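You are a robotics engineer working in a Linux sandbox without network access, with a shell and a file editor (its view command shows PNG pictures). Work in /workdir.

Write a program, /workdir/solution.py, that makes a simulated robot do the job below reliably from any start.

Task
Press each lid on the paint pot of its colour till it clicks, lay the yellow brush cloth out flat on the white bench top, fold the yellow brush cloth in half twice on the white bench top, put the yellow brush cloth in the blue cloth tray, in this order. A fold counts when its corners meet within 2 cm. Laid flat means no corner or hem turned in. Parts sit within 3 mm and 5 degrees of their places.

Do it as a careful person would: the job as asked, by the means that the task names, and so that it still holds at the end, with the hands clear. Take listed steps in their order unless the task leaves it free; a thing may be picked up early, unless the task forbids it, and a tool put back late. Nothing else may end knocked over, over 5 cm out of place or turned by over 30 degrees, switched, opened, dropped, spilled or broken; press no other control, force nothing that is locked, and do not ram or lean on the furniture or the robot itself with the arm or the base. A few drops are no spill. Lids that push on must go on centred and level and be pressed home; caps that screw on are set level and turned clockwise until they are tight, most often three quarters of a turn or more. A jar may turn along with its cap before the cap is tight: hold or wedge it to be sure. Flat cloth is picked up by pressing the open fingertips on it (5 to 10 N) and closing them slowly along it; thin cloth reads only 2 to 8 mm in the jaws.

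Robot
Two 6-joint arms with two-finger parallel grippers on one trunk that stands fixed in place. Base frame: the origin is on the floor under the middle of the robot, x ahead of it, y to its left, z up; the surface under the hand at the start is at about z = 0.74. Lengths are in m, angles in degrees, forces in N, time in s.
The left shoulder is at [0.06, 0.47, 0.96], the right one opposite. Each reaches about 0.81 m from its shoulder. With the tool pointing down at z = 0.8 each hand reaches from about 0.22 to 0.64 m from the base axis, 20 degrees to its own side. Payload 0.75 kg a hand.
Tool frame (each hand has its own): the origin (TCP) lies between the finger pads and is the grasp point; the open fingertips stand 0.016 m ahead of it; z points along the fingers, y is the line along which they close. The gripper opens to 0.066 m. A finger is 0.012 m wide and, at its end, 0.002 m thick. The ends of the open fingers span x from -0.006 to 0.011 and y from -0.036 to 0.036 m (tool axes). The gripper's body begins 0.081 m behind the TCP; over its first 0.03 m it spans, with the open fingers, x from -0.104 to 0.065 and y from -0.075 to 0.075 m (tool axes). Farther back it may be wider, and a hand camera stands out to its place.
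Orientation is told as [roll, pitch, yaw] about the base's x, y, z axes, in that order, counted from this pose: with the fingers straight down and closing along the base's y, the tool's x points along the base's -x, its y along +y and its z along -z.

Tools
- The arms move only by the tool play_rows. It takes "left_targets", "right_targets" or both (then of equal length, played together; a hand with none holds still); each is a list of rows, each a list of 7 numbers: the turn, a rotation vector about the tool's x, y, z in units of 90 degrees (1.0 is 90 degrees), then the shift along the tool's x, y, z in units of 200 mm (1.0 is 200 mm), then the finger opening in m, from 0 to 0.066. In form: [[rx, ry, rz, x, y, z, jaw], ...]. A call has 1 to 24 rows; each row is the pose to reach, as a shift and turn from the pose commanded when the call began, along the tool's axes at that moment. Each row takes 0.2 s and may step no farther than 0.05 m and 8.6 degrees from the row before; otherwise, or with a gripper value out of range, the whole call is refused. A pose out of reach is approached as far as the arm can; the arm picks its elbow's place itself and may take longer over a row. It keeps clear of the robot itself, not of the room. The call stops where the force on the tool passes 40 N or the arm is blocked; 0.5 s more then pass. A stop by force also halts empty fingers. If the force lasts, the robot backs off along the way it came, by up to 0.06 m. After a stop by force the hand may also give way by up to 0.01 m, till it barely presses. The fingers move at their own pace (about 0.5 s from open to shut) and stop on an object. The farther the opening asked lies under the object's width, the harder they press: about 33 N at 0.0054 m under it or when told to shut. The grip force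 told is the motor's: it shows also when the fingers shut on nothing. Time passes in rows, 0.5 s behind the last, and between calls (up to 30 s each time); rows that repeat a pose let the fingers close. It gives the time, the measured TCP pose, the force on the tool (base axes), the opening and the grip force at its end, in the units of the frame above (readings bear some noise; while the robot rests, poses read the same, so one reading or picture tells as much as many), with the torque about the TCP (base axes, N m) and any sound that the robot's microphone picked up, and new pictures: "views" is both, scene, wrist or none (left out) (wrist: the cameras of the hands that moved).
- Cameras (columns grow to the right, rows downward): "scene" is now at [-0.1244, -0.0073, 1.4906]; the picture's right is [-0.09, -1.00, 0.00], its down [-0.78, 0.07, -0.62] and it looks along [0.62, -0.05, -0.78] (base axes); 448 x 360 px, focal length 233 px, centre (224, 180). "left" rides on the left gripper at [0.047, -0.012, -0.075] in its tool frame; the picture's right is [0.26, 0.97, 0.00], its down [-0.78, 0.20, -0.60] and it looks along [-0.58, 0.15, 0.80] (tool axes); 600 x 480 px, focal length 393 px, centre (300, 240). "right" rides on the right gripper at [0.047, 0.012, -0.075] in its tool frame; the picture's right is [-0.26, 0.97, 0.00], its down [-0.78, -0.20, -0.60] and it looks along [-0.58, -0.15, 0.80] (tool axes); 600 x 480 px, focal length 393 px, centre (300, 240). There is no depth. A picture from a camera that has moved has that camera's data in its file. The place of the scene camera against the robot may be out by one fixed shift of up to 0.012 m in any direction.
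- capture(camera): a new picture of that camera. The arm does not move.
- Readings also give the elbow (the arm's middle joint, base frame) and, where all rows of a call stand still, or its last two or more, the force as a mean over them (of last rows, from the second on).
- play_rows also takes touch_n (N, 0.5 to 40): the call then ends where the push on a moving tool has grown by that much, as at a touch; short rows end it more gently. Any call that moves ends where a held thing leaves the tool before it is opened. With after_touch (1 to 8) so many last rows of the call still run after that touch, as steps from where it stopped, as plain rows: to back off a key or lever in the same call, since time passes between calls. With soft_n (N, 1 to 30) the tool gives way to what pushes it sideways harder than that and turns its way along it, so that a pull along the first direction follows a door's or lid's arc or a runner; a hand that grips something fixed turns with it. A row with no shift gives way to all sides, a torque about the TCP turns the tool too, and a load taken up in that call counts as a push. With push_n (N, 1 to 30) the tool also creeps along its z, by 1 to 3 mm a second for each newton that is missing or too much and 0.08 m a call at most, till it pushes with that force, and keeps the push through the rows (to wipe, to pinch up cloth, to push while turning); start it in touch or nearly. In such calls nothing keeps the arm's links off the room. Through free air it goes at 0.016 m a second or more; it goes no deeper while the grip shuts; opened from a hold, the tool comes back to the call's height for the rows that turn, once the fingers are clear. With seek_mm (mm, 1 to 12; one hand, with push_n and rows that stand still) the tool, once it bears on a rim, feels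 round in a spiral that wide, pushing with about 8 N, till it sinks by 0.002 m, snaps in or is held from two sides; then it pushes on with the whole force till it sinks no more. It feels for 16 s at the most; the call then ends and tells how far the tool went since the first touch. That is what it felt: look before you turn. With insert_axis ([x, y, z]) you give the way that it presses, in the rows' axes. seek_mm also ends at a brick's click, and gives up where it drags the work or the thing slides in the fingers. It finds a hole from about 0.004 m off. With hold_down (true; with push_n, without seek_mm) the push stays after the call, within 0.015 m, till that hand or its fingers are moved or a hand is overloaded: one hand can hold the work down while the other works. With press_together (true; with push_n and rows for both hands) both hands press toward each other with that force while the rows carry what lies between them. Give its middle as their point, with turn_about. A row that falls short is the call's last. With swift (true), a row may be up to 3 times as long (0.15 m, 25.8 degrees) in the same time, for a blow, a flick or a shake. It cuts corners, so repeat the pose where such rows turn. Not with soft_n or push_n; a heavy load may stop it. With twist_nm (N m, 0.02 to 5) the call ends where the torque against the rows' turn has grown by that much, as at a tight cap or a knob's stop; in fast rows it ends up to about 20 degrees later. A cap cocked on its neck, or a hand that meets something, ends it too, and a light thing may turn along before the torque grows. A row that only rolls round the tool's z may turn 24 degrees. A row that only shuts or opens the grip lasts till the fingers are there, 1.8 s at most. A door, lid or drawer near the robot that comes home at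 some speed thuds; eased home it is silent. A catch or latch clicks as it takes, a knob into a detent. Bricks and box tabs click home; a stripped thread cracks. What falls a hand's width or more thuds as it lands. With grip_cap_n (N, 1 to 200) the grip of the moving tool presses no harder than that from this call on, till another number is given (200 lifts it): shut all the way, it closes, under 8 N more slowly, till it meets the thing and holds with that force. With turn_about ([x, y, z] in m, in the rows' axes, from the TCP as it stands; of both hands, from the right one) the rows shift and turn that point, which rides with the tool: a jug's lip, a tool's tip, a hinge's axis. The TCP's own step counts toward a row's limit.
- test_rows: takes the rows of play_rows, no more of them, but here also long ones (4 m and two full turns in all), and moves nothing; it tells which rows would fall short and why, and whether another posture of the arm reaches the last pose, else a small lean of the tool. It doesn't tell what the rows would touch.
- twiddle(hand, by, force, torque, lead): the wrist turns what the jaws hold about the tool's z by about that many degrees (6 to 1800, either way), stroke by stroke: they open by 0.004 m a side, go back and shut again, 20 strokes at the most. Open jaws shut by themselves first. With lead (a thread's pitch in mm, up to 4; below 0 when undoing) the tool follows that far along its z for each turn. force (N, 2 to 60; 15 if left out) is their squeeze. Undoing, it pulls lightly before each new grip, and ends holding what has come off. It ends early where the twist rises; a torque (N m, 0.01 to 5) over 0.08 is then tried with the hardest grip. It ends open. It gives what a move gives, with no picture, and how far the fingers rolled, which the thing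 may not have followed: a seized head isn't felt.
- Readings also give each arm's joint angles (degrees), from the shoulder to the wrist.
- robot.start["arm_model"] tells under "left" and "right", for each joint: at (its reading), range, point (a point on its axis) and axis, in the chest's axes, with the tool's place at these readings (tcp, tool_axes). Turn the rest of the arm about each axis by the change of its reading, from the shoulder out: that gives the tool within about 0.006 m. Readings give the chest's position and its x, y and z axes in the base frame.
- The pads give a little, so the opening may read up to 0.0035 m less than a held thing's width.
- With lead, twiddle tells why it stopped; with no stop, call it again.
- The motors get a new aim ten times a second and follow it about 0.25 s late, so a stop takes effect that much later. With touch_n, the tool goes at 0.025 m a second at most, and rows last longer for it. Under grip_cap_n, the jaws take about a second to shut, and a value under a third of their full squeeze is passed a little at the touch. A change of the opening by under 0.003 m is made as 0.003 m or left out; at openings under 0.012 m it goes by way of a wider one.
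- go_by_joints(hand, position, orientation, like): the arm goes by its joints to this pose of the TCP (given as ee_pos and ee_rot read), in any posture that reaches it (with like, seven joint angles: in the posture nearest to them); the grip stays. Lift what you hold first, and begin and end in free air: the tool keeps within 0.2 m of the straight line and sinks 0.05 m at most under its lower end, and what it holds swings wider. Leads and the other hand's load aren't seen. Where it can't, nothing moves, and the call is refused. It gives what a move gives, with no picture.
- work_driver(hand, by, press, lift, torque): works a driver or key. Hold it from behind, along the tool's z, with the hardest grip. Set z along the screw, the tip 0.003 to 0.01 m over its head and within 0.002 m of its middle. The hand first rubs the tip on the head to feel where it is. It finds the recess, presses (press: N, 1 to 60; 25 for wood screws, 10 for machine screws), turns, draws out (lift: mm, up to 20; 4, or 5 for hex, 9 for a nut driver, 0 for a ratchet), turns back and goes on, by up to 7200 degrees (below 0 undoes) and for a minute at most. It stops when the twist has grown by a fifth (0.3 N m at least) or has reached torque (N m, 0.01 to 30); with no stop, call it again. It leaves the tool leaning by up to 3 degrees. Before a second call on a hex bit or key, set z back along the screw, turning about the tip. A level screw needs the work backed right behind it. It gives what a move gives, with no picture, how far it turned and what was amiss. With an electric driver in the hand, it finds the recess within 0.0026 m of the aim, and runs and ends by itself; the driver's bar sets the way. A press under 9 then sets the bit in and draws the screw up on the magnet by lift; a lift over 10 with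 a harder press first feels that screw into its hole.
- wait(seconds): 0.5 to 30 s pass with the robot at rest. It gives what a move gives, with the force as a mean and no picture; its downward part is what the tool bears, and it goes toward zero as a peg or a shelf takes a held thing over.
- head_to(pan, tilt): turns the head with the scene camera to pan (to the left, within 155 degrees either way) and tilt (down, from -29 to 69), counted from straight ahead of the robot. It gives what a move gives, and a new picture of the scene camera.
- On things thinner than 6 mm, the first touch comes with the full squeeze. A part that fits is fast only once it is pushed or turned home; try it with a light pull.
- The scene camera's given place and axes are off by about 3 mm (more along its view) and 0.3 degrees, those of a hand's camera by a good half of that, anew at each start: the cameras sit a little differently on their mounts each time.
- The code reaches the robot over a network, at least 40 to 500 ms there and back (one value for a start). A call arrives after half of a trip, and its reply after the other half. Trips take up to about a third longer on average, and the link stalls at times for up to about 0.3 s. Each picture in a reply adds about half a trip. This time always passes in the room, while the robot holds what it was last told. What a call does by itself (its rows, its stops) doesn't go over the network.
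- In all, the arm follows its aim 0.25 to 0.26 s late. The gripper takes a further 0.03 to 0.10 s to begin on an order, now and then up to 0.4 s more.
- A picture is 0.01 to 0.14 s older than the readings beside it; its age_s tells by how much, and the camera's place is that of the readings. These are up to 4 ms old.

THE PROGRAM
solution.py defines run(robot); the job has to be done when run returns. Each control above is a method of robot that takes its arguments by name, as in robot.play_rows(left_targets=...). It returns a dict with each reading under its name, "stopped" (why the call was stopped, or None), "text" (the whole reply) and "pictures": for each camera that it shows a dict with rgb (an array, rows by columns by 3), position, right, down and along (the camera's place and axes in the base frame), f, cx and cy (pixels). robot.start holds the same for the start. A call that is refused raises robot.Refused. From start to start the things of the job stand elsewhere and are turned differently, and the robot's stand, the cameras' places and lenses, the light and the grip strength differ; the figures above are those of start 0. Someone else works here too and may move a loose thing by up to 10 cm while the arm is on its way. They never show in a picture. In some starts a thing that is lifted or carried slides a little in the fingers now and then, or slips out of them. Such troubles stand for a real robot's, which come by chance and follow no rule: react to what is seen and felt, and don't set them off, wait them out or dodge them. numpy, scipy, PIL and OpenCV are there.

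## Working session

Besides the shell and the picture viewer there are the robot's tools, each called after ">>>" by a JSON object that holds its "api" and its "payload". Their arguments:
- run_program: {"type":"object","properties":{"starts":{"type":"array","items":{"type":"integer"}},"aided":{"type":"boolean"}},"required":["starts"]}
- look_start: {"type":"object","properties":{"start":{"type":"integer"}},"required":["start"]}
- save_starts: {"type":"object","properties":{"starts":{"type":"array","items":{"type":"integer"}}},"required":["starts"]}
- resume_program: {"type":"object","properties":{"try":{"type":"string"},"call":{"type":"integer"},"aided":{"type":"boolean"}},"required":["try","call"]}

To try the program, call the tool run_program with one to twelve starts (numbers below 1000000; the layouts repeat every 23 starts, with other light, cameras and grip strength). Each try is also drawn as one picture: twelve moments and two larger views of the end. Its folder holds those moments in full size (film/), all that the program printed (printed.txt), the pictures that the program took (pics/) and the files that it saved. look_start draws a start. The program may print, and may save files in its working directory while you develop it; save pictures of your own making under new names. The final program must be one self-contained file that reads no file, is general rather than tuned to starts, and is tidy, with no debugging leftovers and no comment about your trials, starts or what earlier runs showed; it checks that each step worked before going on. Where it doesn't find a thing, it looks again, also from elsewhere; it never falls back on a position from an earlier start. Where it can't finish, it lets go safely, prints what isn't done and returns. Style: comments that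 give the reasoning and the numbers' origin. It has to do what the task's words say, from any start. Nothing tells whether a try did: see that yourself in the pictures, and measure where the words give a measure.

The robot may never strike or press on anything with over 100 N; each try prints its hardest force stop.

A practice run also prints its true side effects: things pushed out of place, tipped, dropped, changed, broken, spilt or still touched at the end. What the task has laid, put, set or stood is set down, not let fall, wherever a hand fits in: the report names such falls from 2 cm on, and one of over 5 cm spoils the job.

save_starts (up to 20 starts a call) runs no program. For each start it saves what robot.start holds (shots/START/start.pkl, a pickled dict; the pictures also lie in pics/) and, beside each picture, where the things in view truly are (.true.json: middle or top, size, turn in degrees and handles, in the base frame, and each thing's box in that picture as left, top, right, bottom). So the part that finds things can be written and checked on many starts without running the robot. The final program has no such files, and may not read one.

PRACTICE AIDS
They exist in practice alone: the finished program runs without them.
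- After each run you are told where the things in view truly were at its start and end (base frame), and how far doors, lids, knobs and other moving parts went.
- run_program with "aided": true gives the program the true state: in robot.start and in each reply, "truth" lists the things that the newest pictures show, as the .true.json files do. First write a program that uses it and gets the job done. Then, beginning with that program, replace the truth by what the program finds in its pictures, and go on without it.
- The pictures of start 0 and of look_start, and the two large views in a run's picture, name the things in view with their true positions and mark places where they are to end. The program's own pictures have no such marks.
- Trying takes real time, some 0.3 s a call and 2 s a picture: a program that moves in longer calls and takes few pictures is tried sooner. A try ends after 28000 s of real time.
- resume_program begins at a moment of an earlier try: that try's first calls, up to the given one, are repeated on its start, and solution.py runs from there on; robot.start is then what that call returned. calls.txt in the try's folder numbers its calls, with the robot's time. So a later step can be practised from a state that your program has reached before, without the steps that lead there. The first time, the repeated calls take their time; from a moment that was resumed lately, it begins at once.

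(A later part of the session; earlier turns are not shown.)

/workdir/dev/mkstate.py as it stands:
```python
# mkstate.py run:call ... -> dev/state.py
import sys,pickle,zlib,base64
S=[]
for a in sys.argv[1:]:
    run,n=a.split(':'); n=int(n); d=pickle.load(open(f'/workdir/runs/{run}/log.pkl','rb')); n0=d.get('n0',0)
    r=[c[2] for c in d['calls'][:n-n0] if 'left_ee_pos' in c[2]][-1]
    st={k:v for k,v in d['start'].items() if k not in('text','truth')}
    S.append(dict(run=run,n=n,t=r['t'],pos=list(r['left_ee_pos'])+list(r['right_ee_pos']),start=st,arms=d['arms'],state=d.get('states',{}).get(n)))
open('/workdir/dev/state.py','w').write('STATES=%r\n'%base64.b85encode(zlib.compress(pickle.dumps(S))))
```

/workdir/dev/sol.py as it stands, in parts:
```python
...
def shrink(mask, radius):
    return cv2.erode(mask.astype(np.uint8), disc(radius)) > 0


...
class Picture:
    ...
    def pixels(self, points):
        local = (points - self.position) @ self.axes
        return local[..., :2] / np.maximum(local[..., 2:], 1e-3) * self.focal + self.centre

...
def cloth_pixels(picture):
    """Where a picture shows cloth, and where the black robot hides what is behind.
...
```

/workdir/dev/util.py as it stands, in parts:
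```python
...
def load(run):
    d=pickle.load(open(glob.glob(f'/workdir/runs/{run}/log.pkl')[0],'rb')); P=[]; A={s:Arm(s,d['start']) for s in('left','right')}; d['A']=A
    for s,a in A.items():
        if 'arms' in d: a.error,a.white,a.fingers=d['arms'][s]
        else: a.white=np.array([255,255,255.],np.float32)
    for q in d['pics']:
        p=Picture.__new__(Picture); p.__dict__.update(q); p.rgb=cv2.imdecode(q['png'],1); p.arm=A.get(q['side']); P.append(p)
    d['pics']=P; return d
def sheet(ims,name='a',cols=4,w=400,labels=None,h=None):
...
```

```bash
cd /workdir && cat dev/v11.py dev/v3.py dev/v10.py; cat dev/proxy.py | head -80; ls runs/028_start0 | head; ls runs/028_start0/pics | wc -l
```

```text
from util import *
import sys
ims=[];lab=[]
for r in sys.argv[2:]:
    r,a,b,tags=r.split(':',3); d=load(r)
    for p in d['pics']:
        if int(a)<=p.n<=int(b) and re.fullmatch(tags,p.tag) and p.side!='scene':
            im=p.rgb.copy(); t=p.truth.get('yellow brush cloth')
            if t:
                for c in np.array(t['own_corners']): cv2.circle(im,tuple(p.pixels(c).astype(int).clip(-999,9999).tolist()),4,(0,0,255),-1)
            ims.append(im); lab.append('%s %d %s %s'%(r[-2:],p.n,p.tag,p.side[0]))
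c=int(sys.argv[1]); sheet(ims,'a',c,1900//c,lab)
from util import *
import sys
ims=[];lab=[]
for r,tags in [a.split(':',1) for a in sys.argv[1:]]:
  for l in looks(r,tags):
    t=l[2].truth.get('yellow brush cloth'); o=np.array(t['own_corners']); m=np.array(t['centre'])
    h=.24 if t['lies_open']>.6 else .18
    G=Grid(m[0]-h,m[0]+h,m[1]-h,m[1]+h,h/200); im=np.ascontiguousarray(np.clip(ortho(l[:2],G),0,255).astype(np.uint8))
    for k,c in enumerate(o):
        u,v=(np.array(G.shape[::-1])-1-G.cells(c)).astype(int); cv2.circle(im,(u,v),3,(255,0,0),-1); cv2.putText(im,'%d %d'%(k,(c[2]-.74)*1000),(u+4,v+10*(k%2)),0,.45,(255,0,0),1)
    ims.append(im); lab.append(r+' '+l[0].tag+' %d'%l[0].n)
c=min(len(ims),5); sheet(ims,'a',c,min(480,1950//c),lab)
from util import *
import sys
ims=[];lab=[]
G=Grid(.16,.80,-.48,.32,.002)
for r,tags in [a.split(':',1) for a in sys.argv[1:]]:
  for l in looks(r,tags):
    t=l[2].truth.get('yellow brush cloth'); im=np.ascontiguousarray(np.clip(ortho(l[:2],G),0,255).astype(np.uint8))
    if t:
      for k,c in enumerate(np.array(t['own_corners'])):
        u,v=(np.array(G.shape[::-1])-1-G.cells(c)).astype(int); cv2.circle(im,(u,v),3,(255,0,0),-1)
    ims.append(im); lab.append(r[-2:]+' '+l[0].tag[7:]+' %d'%l[0].n)
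sheet(ims,'a',6,325,lab)


# ==== development only
import pickle, time, builtins, traceback, os
class Proxy:
    def __init__(s,robot):
        s._r=robot; s.start=robot.start; s.Refused=robot.Refused; s.log=[('start',{},dict(robot.start))]; s.truth={}; s.t0=time.time(); s.n=0; s.states={}
        s._note(robot.start)
    def _note(s,r):
        s.t=r.get('t',getattr(s,'t',0))
        for t in r.get('truth') or []: s.truth[t['name']]=t
    def __getattr__(s,name):
        def call(**kw):
            s.n+=1
            if time.time()-s.t0>CAP[0]: raise TimeUp()
            if RIG: s.states[s.n-1]={a.side:(a.aim,a.command,a.jaw,a.push) for a in RIG[0].arms}
            try: r=getattr(s._r,name)(**kw)
            except s.Refused: s.log.append((name,kw,{})); raise
            s._note(r); d=dict(r)
            if d.get('pictures'): d['pictures']={c:{k:v for k,v in p.items() if k!='rgb'} for c,p in d['pictures'].items()}
            s.log.append((name,kw,d))
            if 'left_ee_pos' in r:
                extra=[x for x in r['text'].split('\n') if not x.startswith(('left','right','t:','chest','head pan','stops so far'))]
                if extra: say('   >>',' | '.join(extra)[:200])
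            return r
        return call
LOG=open('log.txt','w'); PX=None; PICS=[]; NOTES=[]
def fmt(a):
    if isinstance(a,np.ndarray): return np.array2string(a,precision=4,suppress_small=True,max_line_width=200).replace('\n','')
    if isinstance(a,(float,np.floating)): return '%.4g'%a
    if isinstance(a,(list,tuple)): return '['+', '.join(fmt(x) for x in a)+']'
    return str(a)
def say(*a): print('[%d %.0f/%.0f]'%(PX.n,PX.t,time.time()-PX.t0),*map(fmt,a),file=LOG,flush=True)
_look=Rig.look
def _look2(s,arm=None):
    p=_look(s,arm); p.n=PX.n; p.truth={t['name']:t for t in PX.log[-1][2].get('truth') or []}; p.tag=getattr(PX,'__dict__').get('tag','')
    d={k:v for k,v in p.__dict__.items() if k in('focal','centre','told','position','axes','joints','width','tip','tool','n','truth','tag')}
    d['png']=cv2.imencode('.jpg',p.rgb,[1,96,cv2.IMWRITE_JPEG_SAMPLING_FACTOR,cv2.IMWRITE_JPEG_SAMPLING_FACTOR_444])[1]; d['side']=arm.side if arm else 'scene'; PICS.append(d); return p
Rig.look=_look2
def tag(t): PX.tag=t; say('##',t)
def dump():
    if RIG: PX.states[PX.n]={a.side:(a.aim,a.command,a.jaw,a.push) for a in RIG[0].arms}
    out=PICS
    st={k:v for k,v in PX.start.items() if k!='pictures'}
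    pickle.dump(dict(pics=out,calls=PX.log[1:],states=PX.states,n0=PX.__dict__.get('n0',0),start=st,notes=NOTES,arms={a.side:(a.error,a.white,a.fingers) for a in RIG[0].arms} if RIG else None),open('log.pkl','wb'))
RIG=[]
_init=Rig.__init__
def _init2(s,r): _init(s,r); RIG.append(s)
Rig.__init__=_init2
JOB=run; CAP=[1e9]
class TimeUp(BaseException): pass
def run(robot):
    global PX
    PX=Proxy(robot)
    try: main(PX)
    except TimeUp: say('TIME UP'); print('dev time cap')
    except Exception: say(traceback.format_exc()); print(traceback.format_exc().strip().split("\n")[-1][-90:])
    finally:
        import resource; say('end, MB',resource.getrusage(0).ru_maxrss//1024); dump()

def resumed(robot):
    """Rig for a resumed try; STATES comes from dev/mkstate.py. None when the try begins afresh."""
    if robot.start.get('t',1)==0: return None
    import base64,zlib
    r=robot._r.wait(seconds=.5); S=pickle.loads(zlib.decompress(base64.b85decode(STATES)))
    s=min(S,key=lambda s:abs(s['t']-r['t'])+1000*norm(np.array(s['pos'])-np.r_[r['left_ee_pos'],r['right_ee_pos']]))
    robot.start=s['start']; robot.n=s['n']+1; robot.n0=s['n']+1; rig=Rig(robot); rig.take(r); robot._note(r)
    for a in rig.arms:
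        a.error,a.white,a.fingers=s['arms'][a.side]
        if s['state']: a.aim,a.command,a.jaw,a.push=s['state'][a.side]
        else: a.aim=a.q.copy(); rig.swing(a,a.position,a.axes)
    say('resumed',s['run'],s['n']); return rig
calls.txt
film
film.png
log.pkl
log.txt
pics
printed.txt
solution.py
226
```

```bash
cd /workdir/dev && python3 v11.py 6 028_start0:1:460:'lowered|taken' && echo ok
```

```text
ok
```

View /workdir/dev/a.png

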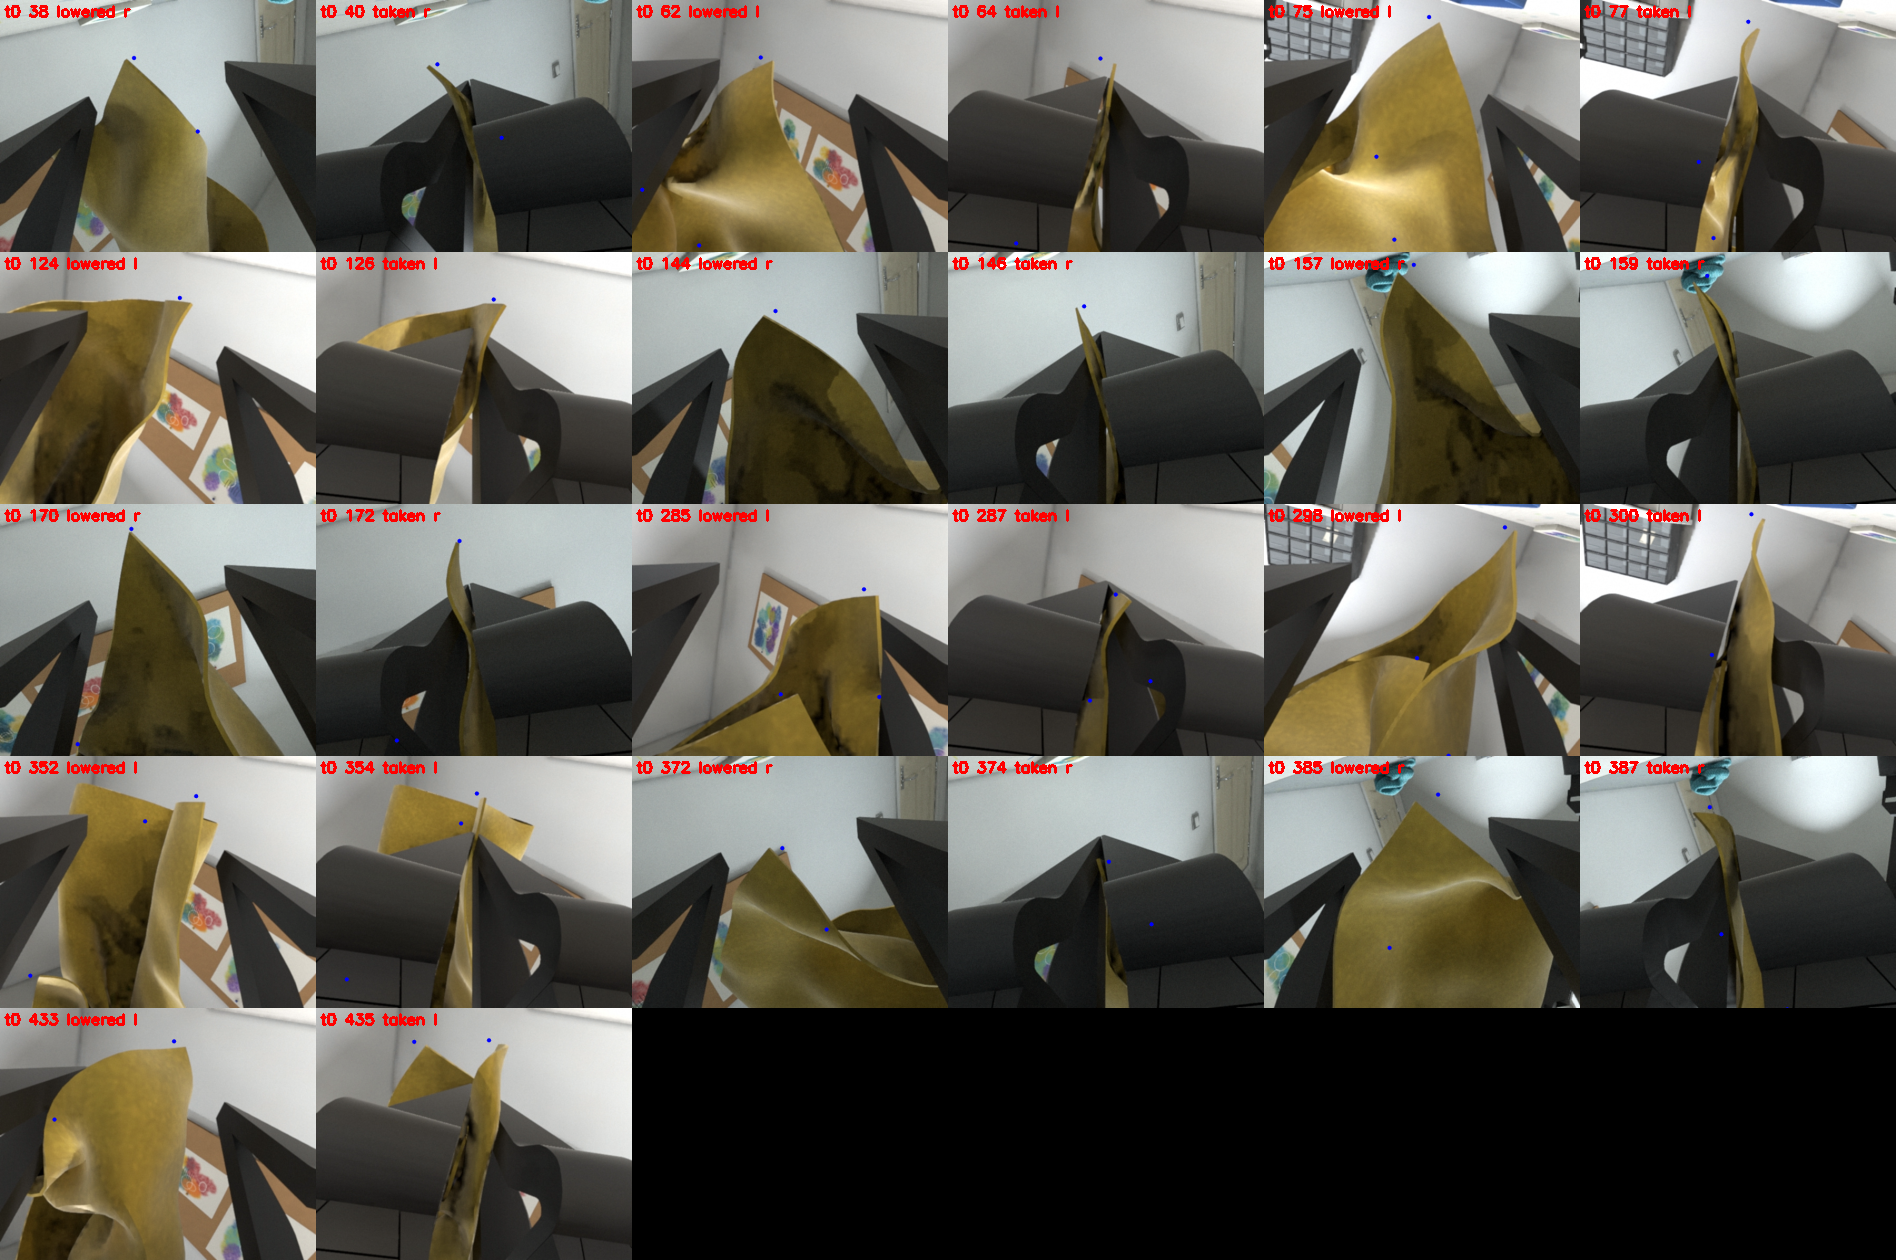

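```bash
cd /workdir/dev && cat util.py | head -50; cat > t6.py <<'E'
from util import *
import sys
rows=[]
for s in (0,1,2,5,6,9,11,12,14,15,16,22):
    d=load('028_start%d'%s)
    lo=None
    for p in d['pics']:
        if p.tag=='lowered' and p.side!='scene': lo=p
        if p.tag=='taken' and p.side!='scene':
            t=p.truth.get('yellow brush cloth')
            if not t: continue
            o=np.array(t['own_corners']); c=o[o[:,2].argmin()]
            o0=np.array(lo.truth['yellow brush cloth']['own_corners']); c0=o0[o0[:,2].argmin()]
            rows.append((round(p.width*1000,1),s,p.n,p.side[0],((c0-lo.tip)@lo.tool*1000).round().astype(int).tolist(),((c-p.tip)@p.tool*1000).round().astype(int).tolist()))
for r in sorted(rows): print(*r)
E
python3 t6.py
```

```text
import pickle,numpy as np,cv2,glob
from sol import *
np.set_printoptions(suppress=True,linewidth=200,precision=4)
class FakeArm:
    def __init__(s,side): s.side=side; s.sign=1 if side=='left' else -1
def load(run):
    d=pickle.load(open(glob.glob(f'/workdir/runs/{run}/log.pkl')[0],'rb')); P=[]; A={s:Arm(s,d['start']) for s in('left','right')}; d['A']=A
    for s,a in A.items():
        if 'arms' in d: a.error,a.white,a.fingers=d['arms'][s]
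        else: a.white=np.array([255,255,255.],np.float32)
    for q in d['pics']:
        p=Picture.__new__(Picture); p.__dict__.update(q); p.rgb=cv2.imdecode(q['png'],1); p.arm=A.get(q['side']); P.append(p)
    d['pics']=P; return d
def sheet(ims,name='a',cols=4,w=400,labels=None,h=None):
    T=[]; h=h or int(w*ims[0].shape[0]/ims[0].shape[1])
    for k,im in enumerate(ims):
        if im.dtype==bool: im=im*255
        im=np.clip(im,0,255).astype(np.uint8)
        if im.ndim==2: im=np.dstack([im]*3)
        im=np.ascontiguousarray(im[:,:,::-1])
        im=cv2.resize(im,(w,h),interpolation=cv2.INTER_AREA if w<im.shape[1] else cv2.INTER_CUBIC)
        cv2.putText(im,str(labels[k] if labels else k),(4,16),0,0.5,(0,0,255),2); T.append(im)
    while len(T)%cols: T.append(T[0]*0)
    cv2.imwrite(f'/workdir/dev/{name}.png',np.vstack([np.hstack(T[i:i+cols]) for i in range(0,len(T),cols)]))
def show(runs,cols=4,w=400,f=lambda p:True,name='a'):
    P=[p for r in runs.split() for p in load(r)['pics'] if p.tag and f(p)]
    sheet([p.rgb[90:290,100:350] if p.side=='scene' else p.rgb for p in P],name,cols,w,[f'{p.n} {p.tag}' for p in P])
def ortho(P,G,z=.742):
    """blend of the two hand pictures, seen from above"""
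    im=[np.dstack([p.from_above(p.balanced()[...,k]*235,G,z) for k in range(3)]) for p in P]
    h=[p.from_above(1-p.hidden(),G,z) for p in P]; w=np.linspace(0,1,G.shape[1])[None,:]
    wa=h[0]*(w+.01)**6; wb=h[1]*(1.01-w)**6
    return ((im[0]*wa[...,None]+im[1]*wb[...,None])/(wa+wb+1e-12)[...,None])[::-1,::-1]
def looks(run,tags):
    P=load(run)['pics']
    return [(P[i],P[i+1],P[i+2]) for i in range(len(P)-2) if P[i].side=='left' and P[i+1].side=='right' and P[i+2].side=='scene' and re.fullmatch(tags,P[i].tag)]
0.0 0 146 r [32, 6, -43] [29, 2, -29]
0.0 0 287 l [28, 15, -40] [22, -1, -42]
0.0 1 72 r [16, -9, -14] [29, -6, -59]
0.0 2 66 l [6, 6, -36] [-1, -6, -38]
0.0 6 186 r [10, 14, -25] [15, 0, -50]
0.0 6 199 r [27, 10, -32] [27, 4, -45]
0.0 6 212 r [39, 13, -39] [38, 5, -36]
0.0 6 225 r [30, 27, -54] [27, 3, -68]
0.0 6 269 l [15, -9, -16] [22, 1, -36]
0.0 9 122 r [14, 12, -13] [28, -4, -25]
0.0 9 205 r [25, 6, -13] [28, 3, -32]
0.0 9 218 r [25, -37, -21] [26, -4, -24]
0.0 12 422 l [-3, -10, 5] [4, 3, 8]
0.0 16 223 l [23, -15, -23] [17, 3, -28]
0.0 22 59 r [26, -8, -27] [24, -2, -28]
0.0 22 72 r [41, -8, -28] [40, -7, -37]
0.3 0 159 r [39, 10, -26] [36, 1, -17]
0.3 0 374 r [22, 5, -41] [15, 6, -36]
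0.4 5 60 r [45, -17, -48] [47, -5, -49]
0.4 12 296 r [15, 13, -7] [23, 2, -27]
0.5 0 64 l [22, -14, -23] [24, -6, -25]
0.7 12 309 r [21, 14, -10] [24, -5, -31]
0.8 0 40 r [30, 2, -33] [31, 0, -42]
0.8 0 172 r [38, 3, -31] [33, 5, -28]
0.8 16 236 l [34, 8, -28] [34, 8, -56]
1.1 5 40 l [8, 1, -43] [11, -7, -41]
1.1 5 73 r [48, 0, -47] [47, 0, -43]
1.1 5 120 r [38, -5, -36] [36, 1, -39]
1.1 12 356 r [7, 10, -3] [16, 1, -11]
1.2 1 130 r [27, -5, -25] [28, -6, -23]
1.2 2 127 r [34, 1, -30] [29, 4, -35]
1.2 2 150 l [37, 3, -26] [36, -1, -34]
1.2 6 282 l [32, -10, -29] [27, 6, -28]
1.3 12 400 r [17, 24, -25] [20, 3, -32]
1.4 0 387 r [32, 14, -34] [29, 0, -24]
1.4 1 85 r [49, -19, -42] [48, -9, -56]
1.4 6 110 r [35, -8, -22] [37, -8, -32]
1.5 12 276 l [29, 6, -9] [31, 4, -13]
1.5 16 38 l [29, 3, -21] [32, 3, -3]
1.6 0 77 l [36, -5, -16] [34, -3, -16]
1.6 0 300 l [40, 19, -17] [38, -3, -13]
1.6 2 79 l [50, -27, -39] [50, -13, -33]
1.6 2 301 l [34, 1, -31] [27, -2, -40]
1.6 2 320 r [35, 6, -25] [40, 16, -30]
1.6 6 90 l [12, 5, -28] [14, 0, -3]
1.6 6 355 r [31, -17, -42] [27, -2, -23]
1.6 6 379 l [29, 5, -24] [28, 1, -25]
1.6 9 59 r [27, 2, -20] [27, 0, -24]
1.6 9 231 r [40, 1, -20] [41, -3, -26]
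1.7 14 38 l [35, 5, -24] [37, -4, -25]
1.7 14 58 r [26, -3, -14] [24, 1, -25]
1.7 22 85 r [41, 7, -10] [38, 1, -7]
1.8 1 50 l [31, 3, -17] [32, -3, -20]
1.8 1 152 l [30, -5, -19] [28, 5, -18]
1.8 9 39 l [27, 3, -17] [27, 2, 6]
1.8 9 135 r [44, -15, -28] [42, 3, -46]
1.8 9 183 l [33, 7, -23] [32, 6, -23]
1.8 12 205 l [17, -24, -35] [24, 2, -34]
1.8 15 41 l [15, 7, -26] [25, 2, -10]
1.8 15 150 l [31, 4, -25] [28, 0, -13]
1.9 0 126 l [31, 0, -28] [31, 0, -30]
1.9 0 354 l [29, 11, -3] [26, -4, -1]
1.9 5 140 l [27, -1, -30] [26, -2, -30]
1.9 16 143 l [37, 12, -19] [37, 9, -19]
2.0 11 115 l [31, 3, -25] [32, -1, -9]
2.0 22 39 l [31, 2, -26] [31, 7, -9]
2.2 0 435 l [28, 1, -2] [30, 0, -7]
2.2 12 435 l [24, 10, -10] [30, -3, -31]
2.3 16 284 l [26, -4, 18] [31, 3, -3]
2.4 2 259 l [33, -7, -18] [33, -3, -14]
2.4 2 279 r [-20, -62, 8] [-44, -24, 40]
2.8 6 333 l [27, -6, -49] [28, -5, -48]
2.9 12 91 l [7, 9, -44] [20, 6, -19]
6.6 12 378 l [27, 20, -5] [28, 11, -8]
```

```bash
cd /workdir/dev && cat v12.py; python3 v3.py 028_start0:'spread:(lay_out|draw_back)' 028_start16:'spread:(lay_out|draw_back)' 028_start2:'spread:(lay_out|draw_back)' && echo ok
```

```text
from util import *
import sys
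# run:n:corner(s):half
ims=[];lab=[]; D={}
for r in sys.argv[2:]:
    r,ns,ks,h=r.split(':'); d=D.get(r) or load(r); D[r]=d; h=int(h)
    for p in d['pics']:
        if str(p.n) in ns.split(','):
            o=np.array(p.truth['yellow brush cloth']['own_corners'])
            for k in ks:
                c=p.pixels(o[int(k)]); im=cv2.getRectSubPix(p.rgb,(2*h,2*h),tuple(c.astype(float))); im=cv2.resize(im,(380,380),interpolation=cv2.INTER_CUBIC)
                for q in p.pixels(o): cv2.circle(im,tuple(((q-c)*190/h+190).clip(-999,999).astype(int).tolist()),3,(0,0,255),-1)
                ims.append(im); lab.append('%s %d %s c%s z%.0f'%(r[-2:],p.n,p.side[0],k,1000*(o[int(k),2]-.74)))
sheet(ims,'a',int(sys.argv[1]),380,lab)
ok
```

View /workdir/dev/a.png

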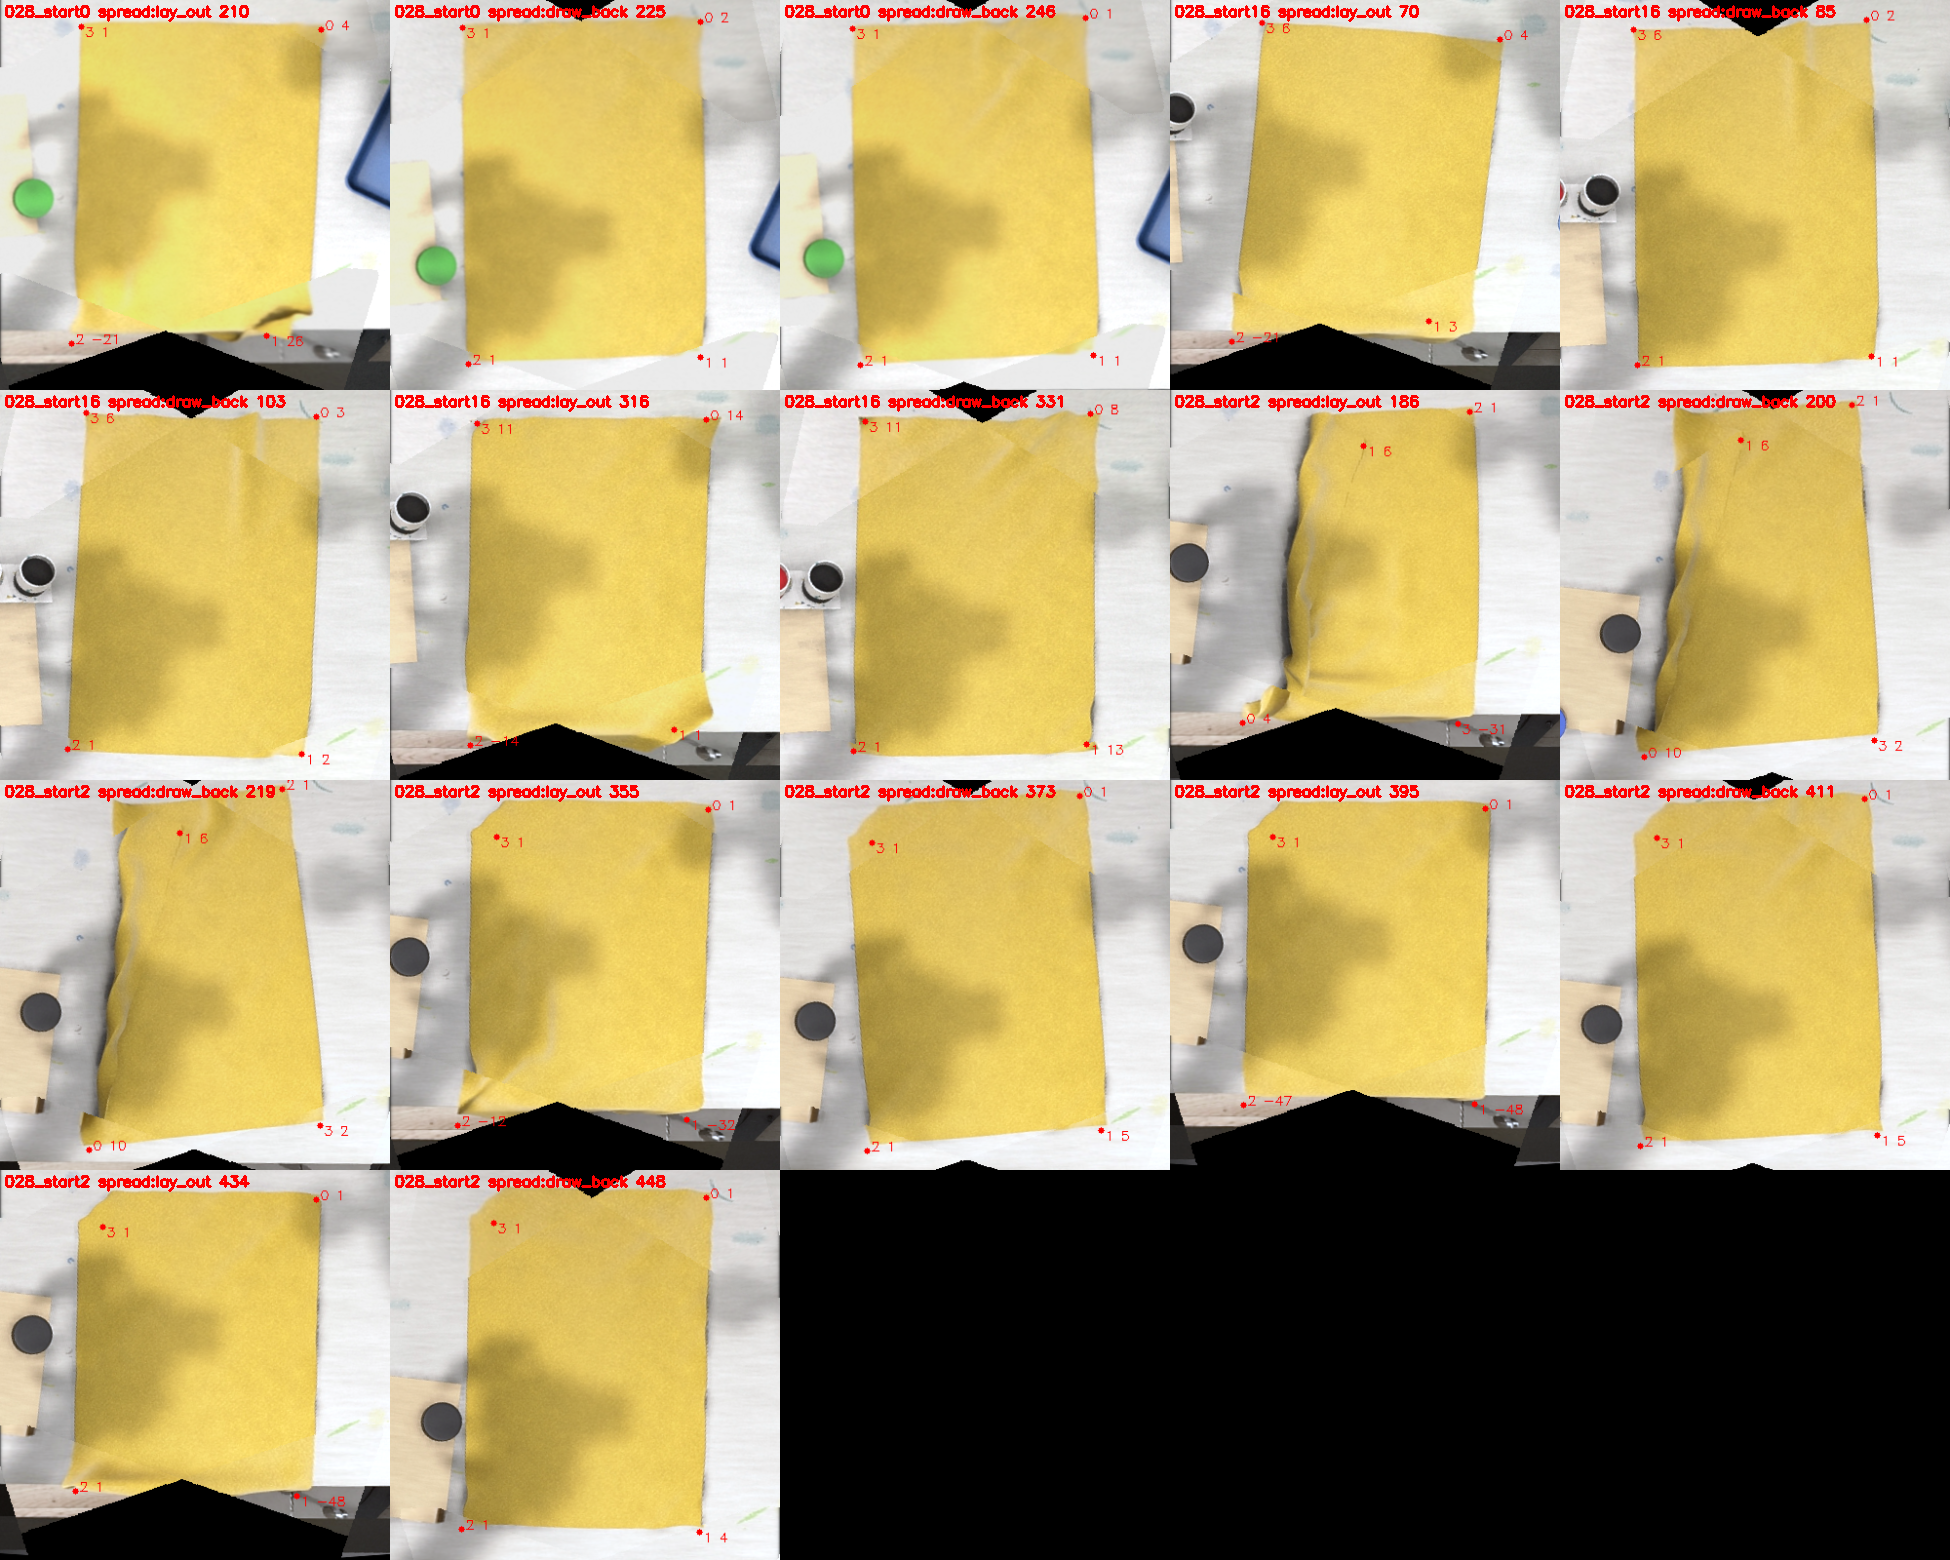

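```bash
cd /workdir/dev && cat > v13.py <<'E'
from util import *
import sys
ims=[];lab=[]
for r in sys.argv[2:]:
    r,ns=r.split(':'); d=load(r)
    for p in d['pics']:
        if str(p.n) in ns.split(','):
            im=p.rgb.copy(); y,h=cloth_pixels(p)
            for m,c in((y,(255,0,0)),(h,(0,255,0))): im[m&~shrink(m,1)]=c
            t=p.truth.get('yellow brush cloth')
            if t:
                for c in np.array(t['own_corners']): cv2.circle(im,tuple(p.pixels(c).astype(int).clip(-999,9999).tolist()),3,(0,0,255),-1)
            ims.append(im); lab.append('%s %d %s %s'%(r[-2:],p.n,p.tag,p.side[0]))
c=int(sys.argv[1]); sheet(ims,'a',c,min(600,1900//c),lab)
E
python3 v13.py 3 028_start0:225,226,227 028_start16:85,86,87
```

```text
(no output)
```

View /workdir/dev/a.png

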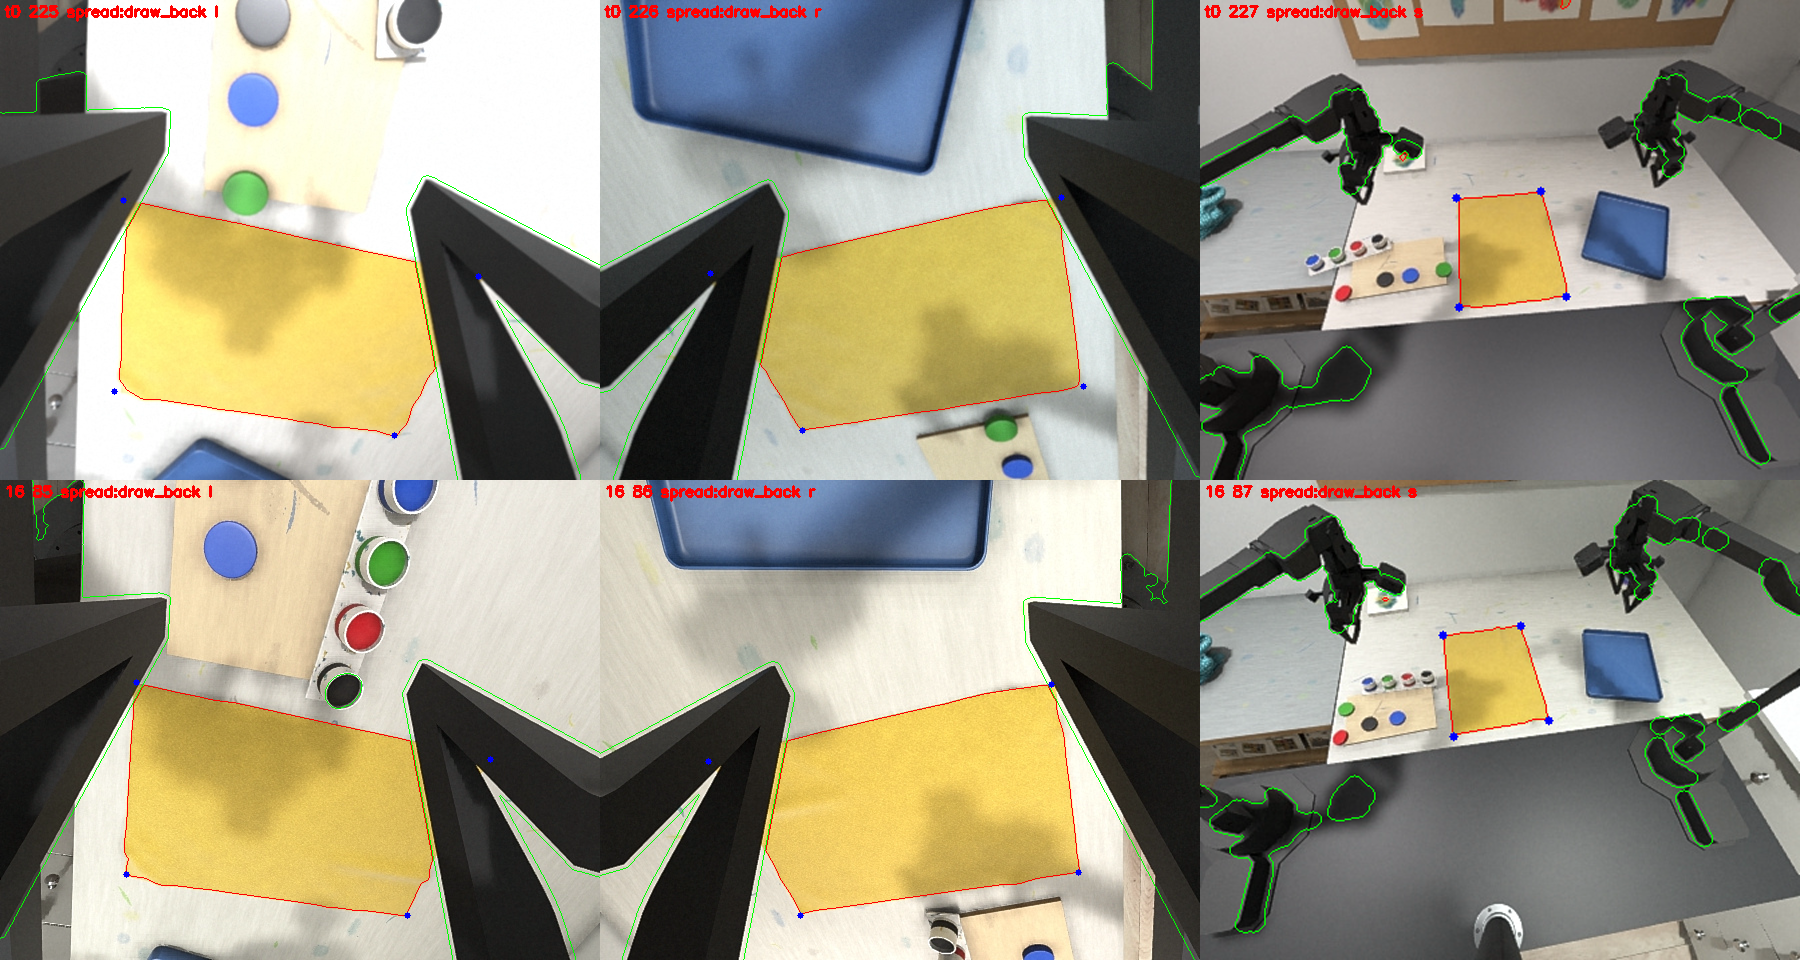

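```bash
cd /workdir/dev && python3 v12.py 4 028_start0:225,226,227,246:1:45 028_start16:85,86,87,103:1:45 028_start2:373,374,375,448:3:45
```

```text
(no output)
```

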